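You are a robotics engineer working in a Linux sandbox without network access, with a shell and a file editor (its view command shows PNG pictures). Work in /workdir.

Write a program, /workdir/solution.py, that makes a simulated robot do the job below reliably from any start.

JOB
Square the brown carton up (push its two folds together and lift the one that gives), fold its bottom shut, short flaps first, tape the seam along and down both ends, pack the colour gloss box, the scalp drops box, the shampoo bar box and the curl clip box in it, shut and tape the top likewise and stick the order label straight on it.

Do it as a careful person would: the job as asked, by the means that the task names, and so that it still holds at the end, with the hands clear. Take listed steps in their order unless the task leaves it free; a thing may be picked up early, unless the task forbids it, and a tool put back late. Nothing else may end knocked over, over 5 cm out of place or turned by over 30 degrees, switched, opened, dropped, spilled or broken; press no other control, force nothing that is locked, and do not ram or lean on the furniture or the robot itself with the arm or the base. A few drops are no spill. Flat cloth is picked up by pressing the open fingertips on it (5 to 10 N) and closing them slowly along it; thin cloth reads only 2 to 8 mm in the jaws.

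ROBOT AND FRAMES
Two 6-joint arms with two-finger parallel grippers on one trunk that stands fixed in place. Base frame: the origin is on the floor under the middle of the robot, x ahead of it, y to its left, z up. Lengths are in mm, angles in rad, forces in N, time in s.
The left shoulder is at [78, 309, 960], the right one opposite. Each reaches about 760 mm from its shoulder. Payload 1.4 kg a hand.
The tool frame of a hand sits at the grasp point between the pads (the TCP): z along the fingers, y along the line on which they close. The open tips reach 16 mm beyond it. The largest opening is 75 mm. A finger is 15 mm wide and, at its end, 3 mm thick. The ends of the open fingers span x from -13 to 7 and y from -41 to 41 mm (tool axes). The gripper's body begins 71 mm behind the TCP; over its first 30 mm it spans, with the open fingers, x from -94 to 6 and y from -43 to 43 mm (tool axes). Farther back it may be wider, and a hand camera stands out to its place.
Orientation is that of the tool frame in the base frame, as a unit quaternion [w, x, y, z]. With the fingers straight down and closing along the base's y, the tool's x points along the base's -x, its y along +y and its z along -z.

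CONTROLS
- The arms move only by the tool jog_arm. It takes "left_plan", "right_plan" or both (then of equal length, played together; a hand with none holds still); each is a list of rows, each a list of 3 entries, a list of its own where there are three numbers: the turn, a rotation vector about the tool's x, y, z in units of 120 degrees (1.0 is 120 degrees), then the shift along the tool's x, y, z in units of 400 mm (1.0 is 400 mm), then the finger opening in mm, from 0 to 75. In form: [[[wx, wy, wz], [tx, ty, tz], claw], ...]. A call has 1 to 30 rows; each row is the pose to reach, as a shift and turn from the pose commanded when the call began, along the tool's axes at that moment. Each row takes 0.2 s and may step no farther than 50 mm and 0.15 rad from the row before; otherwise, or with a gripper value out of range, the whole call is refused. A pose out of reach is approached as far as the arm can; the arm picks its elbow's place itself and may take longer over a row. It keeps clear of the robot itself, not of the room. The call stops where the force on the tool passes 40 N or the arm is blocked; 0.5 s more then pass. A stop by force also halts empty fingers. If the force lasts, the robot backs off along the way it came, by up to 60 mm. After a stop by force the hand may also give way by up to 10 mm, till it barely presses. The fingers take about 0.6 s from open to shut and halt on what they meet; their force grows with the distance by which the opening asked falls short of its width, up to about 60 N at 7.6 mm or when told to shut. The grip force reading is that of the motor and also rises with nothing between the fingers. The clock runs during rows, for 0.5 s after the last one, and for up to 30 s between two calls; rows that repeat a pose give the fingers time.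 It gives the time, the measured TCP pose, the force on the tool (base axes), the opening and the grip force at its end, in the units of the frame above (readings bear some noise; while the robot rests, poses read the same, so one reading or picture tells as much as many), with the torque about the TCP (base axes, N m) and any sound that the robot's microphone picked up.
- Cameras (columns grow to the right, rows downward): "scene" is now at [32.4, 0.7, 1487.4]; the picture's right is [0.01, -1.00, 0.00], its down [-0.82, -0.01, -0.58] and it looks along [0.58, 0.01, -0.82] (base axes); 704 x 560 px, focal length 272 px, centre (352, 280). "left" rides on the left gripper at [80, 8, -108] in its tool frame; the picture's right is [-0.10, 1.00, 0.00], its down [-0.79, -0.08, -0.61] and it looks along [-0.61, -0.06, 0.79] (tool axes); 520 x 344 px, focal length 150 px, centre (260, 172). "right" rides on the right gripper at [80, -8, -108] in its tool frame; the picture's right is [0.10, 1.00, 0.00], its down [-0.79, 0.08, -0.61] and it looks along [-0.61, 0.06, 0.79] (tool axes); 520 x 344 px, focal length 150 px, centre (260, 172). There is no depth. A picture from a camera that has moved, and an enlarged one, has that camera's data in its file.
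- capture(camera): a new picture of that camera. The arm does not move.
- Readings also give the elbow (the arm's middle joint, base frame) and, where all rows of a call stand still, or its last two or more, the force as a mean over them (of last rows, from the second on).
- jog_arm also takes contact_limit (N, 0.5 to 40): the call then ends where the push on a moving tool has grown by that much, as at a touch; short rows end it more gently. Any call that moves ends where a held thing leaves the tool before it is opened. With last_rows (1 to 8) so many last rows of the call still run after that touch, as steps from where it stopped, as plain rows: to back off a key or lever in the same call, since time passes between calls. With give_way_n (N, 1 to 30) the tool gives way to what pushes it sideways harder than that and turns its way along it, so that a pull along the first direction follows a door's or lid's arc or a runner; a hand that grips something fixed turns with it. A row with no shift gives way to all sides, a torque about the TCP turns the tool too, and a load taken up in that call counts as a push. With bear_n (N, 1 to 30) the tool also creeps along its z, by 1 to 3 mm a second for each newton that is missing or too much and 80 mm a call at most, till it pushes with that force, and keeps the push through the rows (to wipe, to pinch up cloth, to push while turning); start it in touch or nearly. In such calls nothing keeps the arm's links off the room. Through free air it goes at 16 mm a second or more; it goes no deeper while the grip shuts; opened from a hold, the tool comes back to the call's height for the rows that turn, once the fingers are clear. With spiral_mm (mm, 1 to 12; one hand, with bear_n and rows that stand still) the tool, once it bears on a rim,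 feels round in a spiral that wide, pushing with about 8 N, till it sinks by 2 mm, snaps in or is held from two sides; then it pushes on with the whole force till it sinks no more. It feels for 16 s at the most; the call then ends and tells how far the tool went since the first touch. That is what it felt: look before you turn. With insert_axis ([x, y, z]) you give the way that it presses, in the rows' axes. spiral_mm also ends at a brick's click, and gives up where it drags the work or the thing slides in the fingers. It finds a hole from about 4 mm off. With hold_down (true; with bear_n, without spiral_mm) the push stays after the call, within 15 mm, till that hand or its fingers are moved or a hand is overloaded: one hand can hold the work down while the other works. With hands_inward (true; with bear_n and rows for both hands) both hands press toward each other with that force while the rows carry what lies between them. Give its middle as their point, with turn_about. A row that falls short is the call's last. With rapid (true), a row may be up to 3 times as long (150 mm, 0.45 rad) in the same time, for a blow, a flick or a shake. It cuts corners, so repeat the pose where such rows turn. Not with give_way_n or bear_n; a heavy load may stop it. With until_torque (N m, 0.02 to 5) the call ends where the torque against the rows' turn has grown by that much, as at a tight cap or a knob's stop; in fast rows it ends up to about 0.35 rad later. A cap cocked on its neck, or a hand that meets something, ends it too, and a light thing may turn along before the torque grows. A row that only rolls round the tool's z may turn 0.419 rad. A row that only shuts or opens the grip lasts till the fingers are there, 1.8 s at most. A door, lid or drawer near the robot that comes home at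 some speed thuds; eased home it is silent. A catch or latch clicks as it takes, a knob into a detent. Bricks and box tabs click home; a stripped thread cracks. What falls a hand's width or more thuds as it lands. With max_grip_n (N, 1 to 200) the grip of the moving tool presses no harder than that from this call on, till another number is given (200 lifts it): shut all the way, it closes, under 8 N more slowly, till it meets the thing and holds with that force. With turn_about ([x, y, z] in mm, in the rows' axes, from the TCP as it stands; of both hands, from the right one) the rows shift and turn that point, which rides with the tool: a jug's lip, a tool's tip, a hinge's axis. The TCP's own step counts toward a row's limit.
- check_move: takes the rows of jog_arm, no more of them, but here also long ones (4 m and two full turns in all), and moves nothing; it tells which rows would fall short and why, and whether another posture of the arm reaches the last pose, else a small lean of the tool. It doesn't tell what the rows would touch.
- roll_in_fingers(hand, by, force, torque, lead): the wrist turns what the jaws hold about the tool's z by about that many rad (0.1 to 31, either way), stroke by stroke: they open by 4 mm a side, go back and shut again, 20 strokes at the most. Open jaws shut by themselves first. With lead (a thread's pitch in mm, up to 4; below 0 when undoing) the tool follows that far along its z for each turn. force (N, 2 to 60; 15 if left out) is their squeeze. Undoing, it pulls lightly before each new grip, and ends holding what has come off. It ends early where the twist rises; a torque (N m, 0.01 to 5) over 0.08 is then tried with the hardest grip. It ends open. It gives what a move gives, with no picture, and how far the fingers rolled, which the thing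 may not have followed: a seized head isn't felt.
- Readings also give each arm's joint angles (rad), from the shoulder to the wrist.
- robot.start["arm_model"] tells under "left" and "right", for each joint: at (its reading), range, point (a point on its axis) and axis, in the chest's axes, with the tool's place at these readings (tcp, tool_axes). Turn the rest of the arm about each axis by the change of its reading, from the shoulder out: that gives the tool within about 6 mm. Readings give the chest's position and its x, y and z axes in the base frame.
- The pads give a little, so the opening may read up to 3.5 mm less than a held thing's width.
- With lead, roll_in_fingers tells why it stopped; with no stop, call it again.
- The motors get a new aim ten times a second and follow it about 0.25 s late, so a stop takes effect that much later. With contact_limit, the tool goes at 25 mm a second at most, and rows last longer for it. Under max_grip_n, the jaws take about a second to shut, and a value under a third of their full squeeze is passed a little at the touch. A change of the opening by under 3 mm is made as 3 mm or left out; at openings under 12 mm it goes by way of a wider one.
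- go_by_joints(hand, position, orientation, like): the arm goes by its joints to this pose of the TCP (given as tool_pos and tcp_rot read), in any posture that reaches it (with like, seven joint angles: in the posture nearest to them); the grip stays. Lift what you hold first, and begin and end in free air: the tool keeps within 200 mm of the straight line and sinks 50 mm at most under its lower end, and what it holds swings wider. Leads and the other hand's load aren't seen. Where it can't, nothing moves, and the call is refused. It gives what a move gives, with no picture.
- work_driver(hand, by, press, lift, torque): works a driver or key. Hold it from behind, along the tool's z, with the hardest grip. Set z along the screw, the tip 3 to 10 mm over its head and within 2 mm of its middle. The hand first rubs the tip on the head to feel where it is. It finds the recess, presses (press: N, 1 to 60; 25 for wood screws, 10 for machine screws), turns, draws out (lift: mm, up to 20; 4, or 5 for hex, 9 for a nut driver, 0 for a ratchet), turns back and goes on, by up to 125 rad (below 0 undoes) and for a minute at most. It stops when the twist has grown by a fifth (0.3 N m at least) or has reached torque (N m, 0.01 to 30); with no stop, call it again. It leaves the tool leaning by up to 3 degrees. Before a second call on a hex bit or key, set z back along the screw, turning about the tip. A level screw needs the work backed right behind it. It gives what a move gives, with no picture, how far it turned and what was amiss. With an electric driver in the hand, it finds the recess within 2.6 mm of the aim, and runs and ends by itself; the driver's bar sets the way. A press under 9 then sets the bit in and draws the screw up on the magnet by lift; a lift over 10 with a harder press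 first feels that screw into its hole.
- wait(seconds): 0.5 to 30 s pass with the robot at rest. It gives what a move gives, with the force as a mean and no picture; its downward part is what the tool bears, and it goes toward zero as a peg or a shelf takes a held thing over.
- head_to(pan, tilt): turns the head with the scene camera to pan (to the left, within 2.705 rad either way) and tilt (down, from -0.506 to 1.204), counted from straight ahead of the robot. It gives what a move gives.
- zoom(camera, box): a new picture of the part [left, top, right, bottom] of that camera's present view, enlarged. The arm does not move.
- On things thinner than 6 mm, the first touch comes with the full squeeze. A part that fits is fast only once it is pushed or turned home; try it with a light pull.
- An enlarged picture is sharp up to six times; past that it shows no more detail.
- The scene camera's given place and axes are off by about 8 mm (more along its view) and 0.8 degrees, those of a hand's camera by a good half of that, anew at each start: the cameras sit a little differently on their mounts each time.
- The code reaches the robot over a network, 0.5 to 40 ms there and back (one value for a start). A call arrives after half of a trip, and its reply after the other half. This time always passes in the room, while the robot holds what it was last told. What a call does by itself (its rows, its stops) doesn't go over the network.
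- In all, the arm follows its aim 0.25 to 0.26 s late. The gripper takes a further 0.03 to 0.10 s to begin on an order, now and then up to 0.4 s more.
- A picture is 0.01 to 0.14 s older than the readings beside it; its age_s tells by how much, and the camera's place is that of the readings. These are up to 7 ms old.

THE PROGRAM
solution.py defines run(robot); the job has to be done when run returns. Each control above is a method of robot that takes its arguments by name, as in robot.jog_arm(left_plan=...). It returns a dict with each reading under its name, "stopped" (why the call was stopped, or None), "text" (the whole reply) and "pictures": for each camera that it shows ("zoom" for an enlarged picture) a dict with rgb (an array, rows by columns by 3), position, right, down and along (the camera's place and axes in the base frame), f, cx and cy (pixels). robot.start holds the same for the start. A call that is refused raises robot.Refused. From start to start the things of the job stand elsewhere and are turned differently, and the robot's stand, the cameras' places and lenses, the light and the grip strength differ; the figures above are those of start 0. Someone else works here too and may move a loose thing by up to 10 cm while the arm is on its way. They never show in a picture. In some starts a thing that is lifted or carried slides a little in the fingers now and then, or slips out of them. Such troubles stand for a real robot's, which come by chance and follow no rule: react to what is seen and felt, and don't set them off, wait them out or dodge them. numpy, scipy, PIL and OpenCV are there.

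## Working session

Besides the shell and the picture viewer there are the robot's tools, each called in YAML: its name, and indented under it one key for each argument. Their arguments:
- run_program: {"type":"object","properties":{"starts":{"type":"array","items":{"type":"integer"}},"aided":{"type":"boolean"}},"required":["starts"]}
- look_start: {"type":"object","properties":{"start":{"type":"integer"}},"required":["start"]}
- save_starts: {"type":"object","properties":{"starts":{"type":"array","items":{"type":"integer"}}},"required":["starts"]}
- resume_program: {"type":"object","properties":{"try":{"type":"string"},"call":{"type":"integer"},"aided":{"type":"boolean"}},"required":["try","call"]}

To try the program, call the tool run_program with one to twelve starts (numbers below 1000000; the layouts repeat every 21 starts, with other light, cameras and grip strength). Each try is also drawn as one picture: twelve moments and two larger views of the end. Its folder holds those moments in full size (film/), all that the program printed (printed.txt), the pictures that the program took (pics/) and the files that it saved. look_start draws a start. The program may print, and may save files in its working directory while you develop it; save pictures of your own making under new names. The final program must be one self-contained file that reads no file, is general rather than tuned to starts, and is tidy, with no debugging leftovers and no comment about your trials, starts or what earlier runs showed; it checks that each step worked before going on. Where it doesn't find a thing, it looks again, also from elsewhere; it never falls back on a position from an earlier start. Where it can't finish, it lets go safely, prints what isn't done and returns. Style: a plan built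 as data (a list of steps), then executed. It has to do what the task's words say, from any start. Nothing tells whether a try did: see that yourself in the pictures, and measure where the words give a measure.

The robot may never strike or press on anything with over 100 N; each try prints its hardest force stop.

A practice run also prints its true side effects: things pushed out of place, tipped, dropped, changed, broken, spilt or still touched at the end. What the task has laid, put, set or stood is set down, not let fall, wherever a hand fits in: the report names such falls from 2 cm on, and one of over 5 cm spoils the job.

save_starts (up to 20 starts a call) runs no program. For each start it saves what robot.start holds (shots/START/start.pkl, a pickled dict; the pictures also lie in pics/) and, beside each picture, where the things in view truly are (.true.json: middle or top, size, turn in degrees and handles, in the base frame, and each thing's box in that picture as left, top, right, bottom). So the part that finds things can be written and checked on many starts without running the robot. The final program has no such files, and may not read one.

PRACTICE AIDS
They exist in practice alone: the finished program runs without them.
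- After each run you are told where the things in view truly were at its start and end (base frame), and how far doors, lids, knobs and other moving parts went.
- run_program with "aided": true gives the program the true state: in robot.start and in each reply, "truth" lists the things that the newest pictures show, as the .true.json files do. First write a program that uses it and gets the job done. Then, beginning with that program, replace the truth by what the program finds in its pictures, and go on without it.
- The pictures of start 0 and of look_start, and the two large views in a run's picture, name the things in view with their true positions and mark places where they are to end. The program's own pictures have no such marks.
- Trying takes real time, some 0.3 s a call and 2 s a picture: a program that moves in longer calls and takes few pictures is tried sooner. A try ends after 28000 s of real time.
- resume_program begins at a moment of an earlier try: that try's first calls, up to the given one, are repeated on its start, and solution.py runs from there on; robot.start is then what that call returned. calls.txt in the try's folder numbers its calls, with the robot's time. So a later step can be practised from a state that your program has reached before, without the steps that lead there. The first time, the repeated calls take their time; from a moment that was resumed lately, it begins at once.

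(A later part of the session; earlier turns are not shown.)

View /workdir/v/a.png

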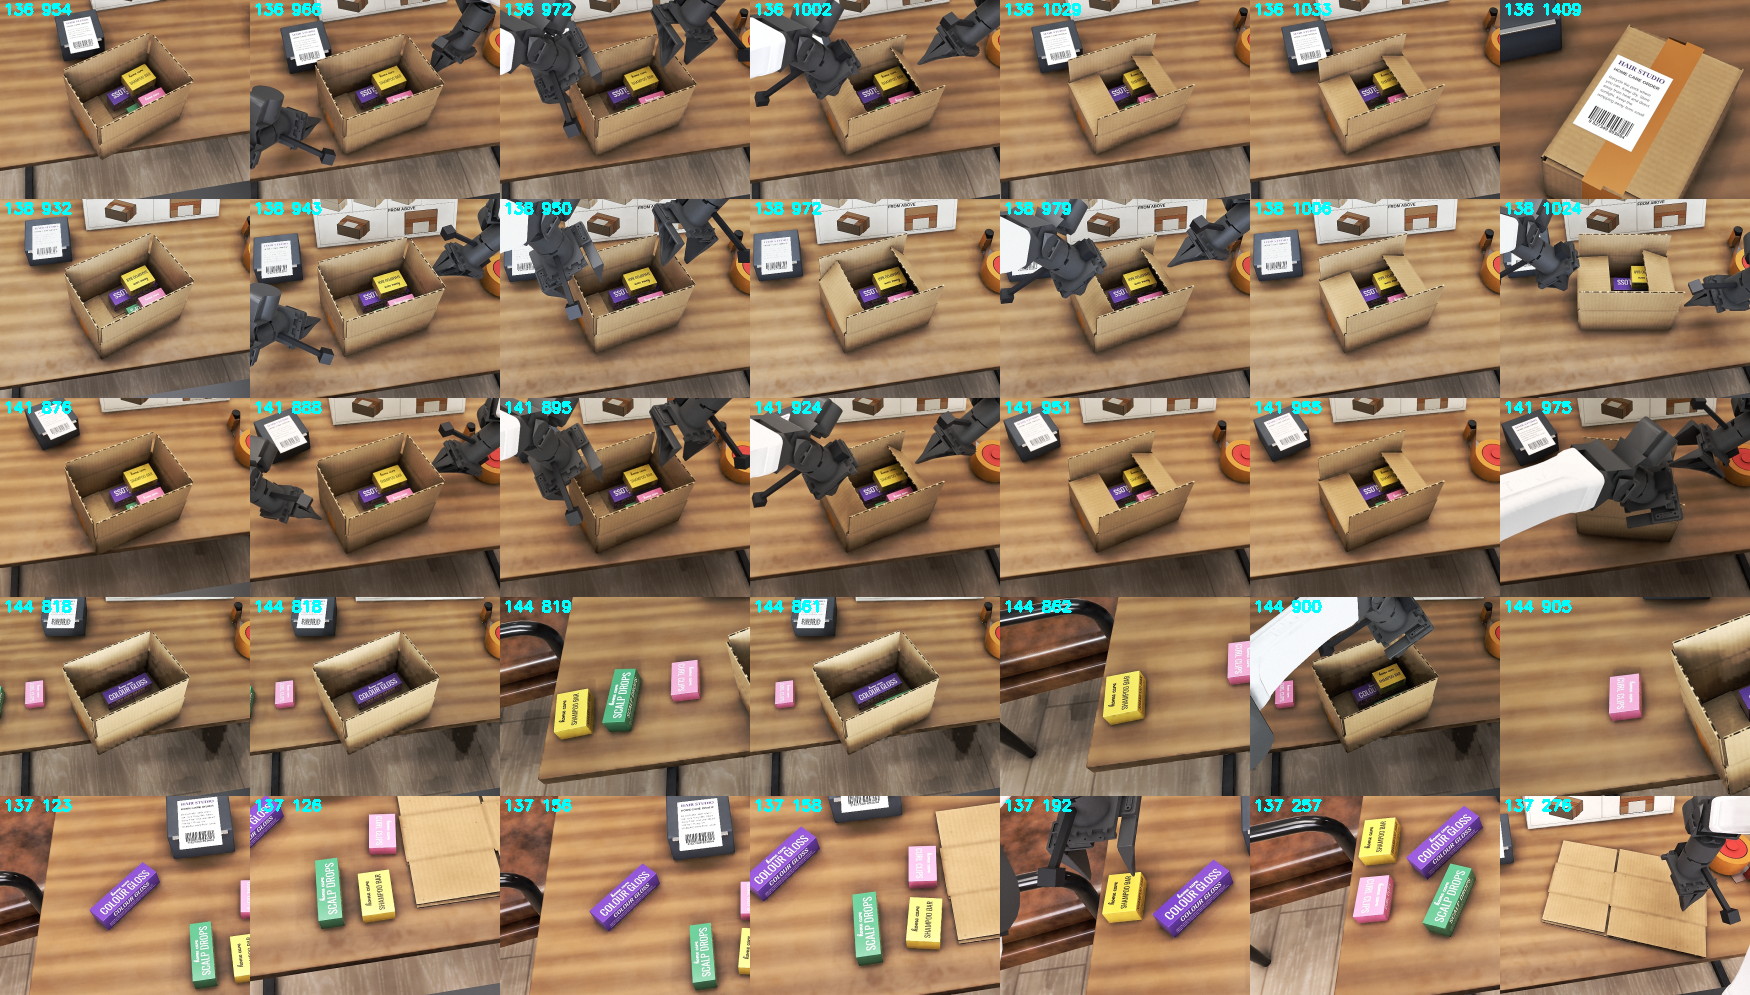

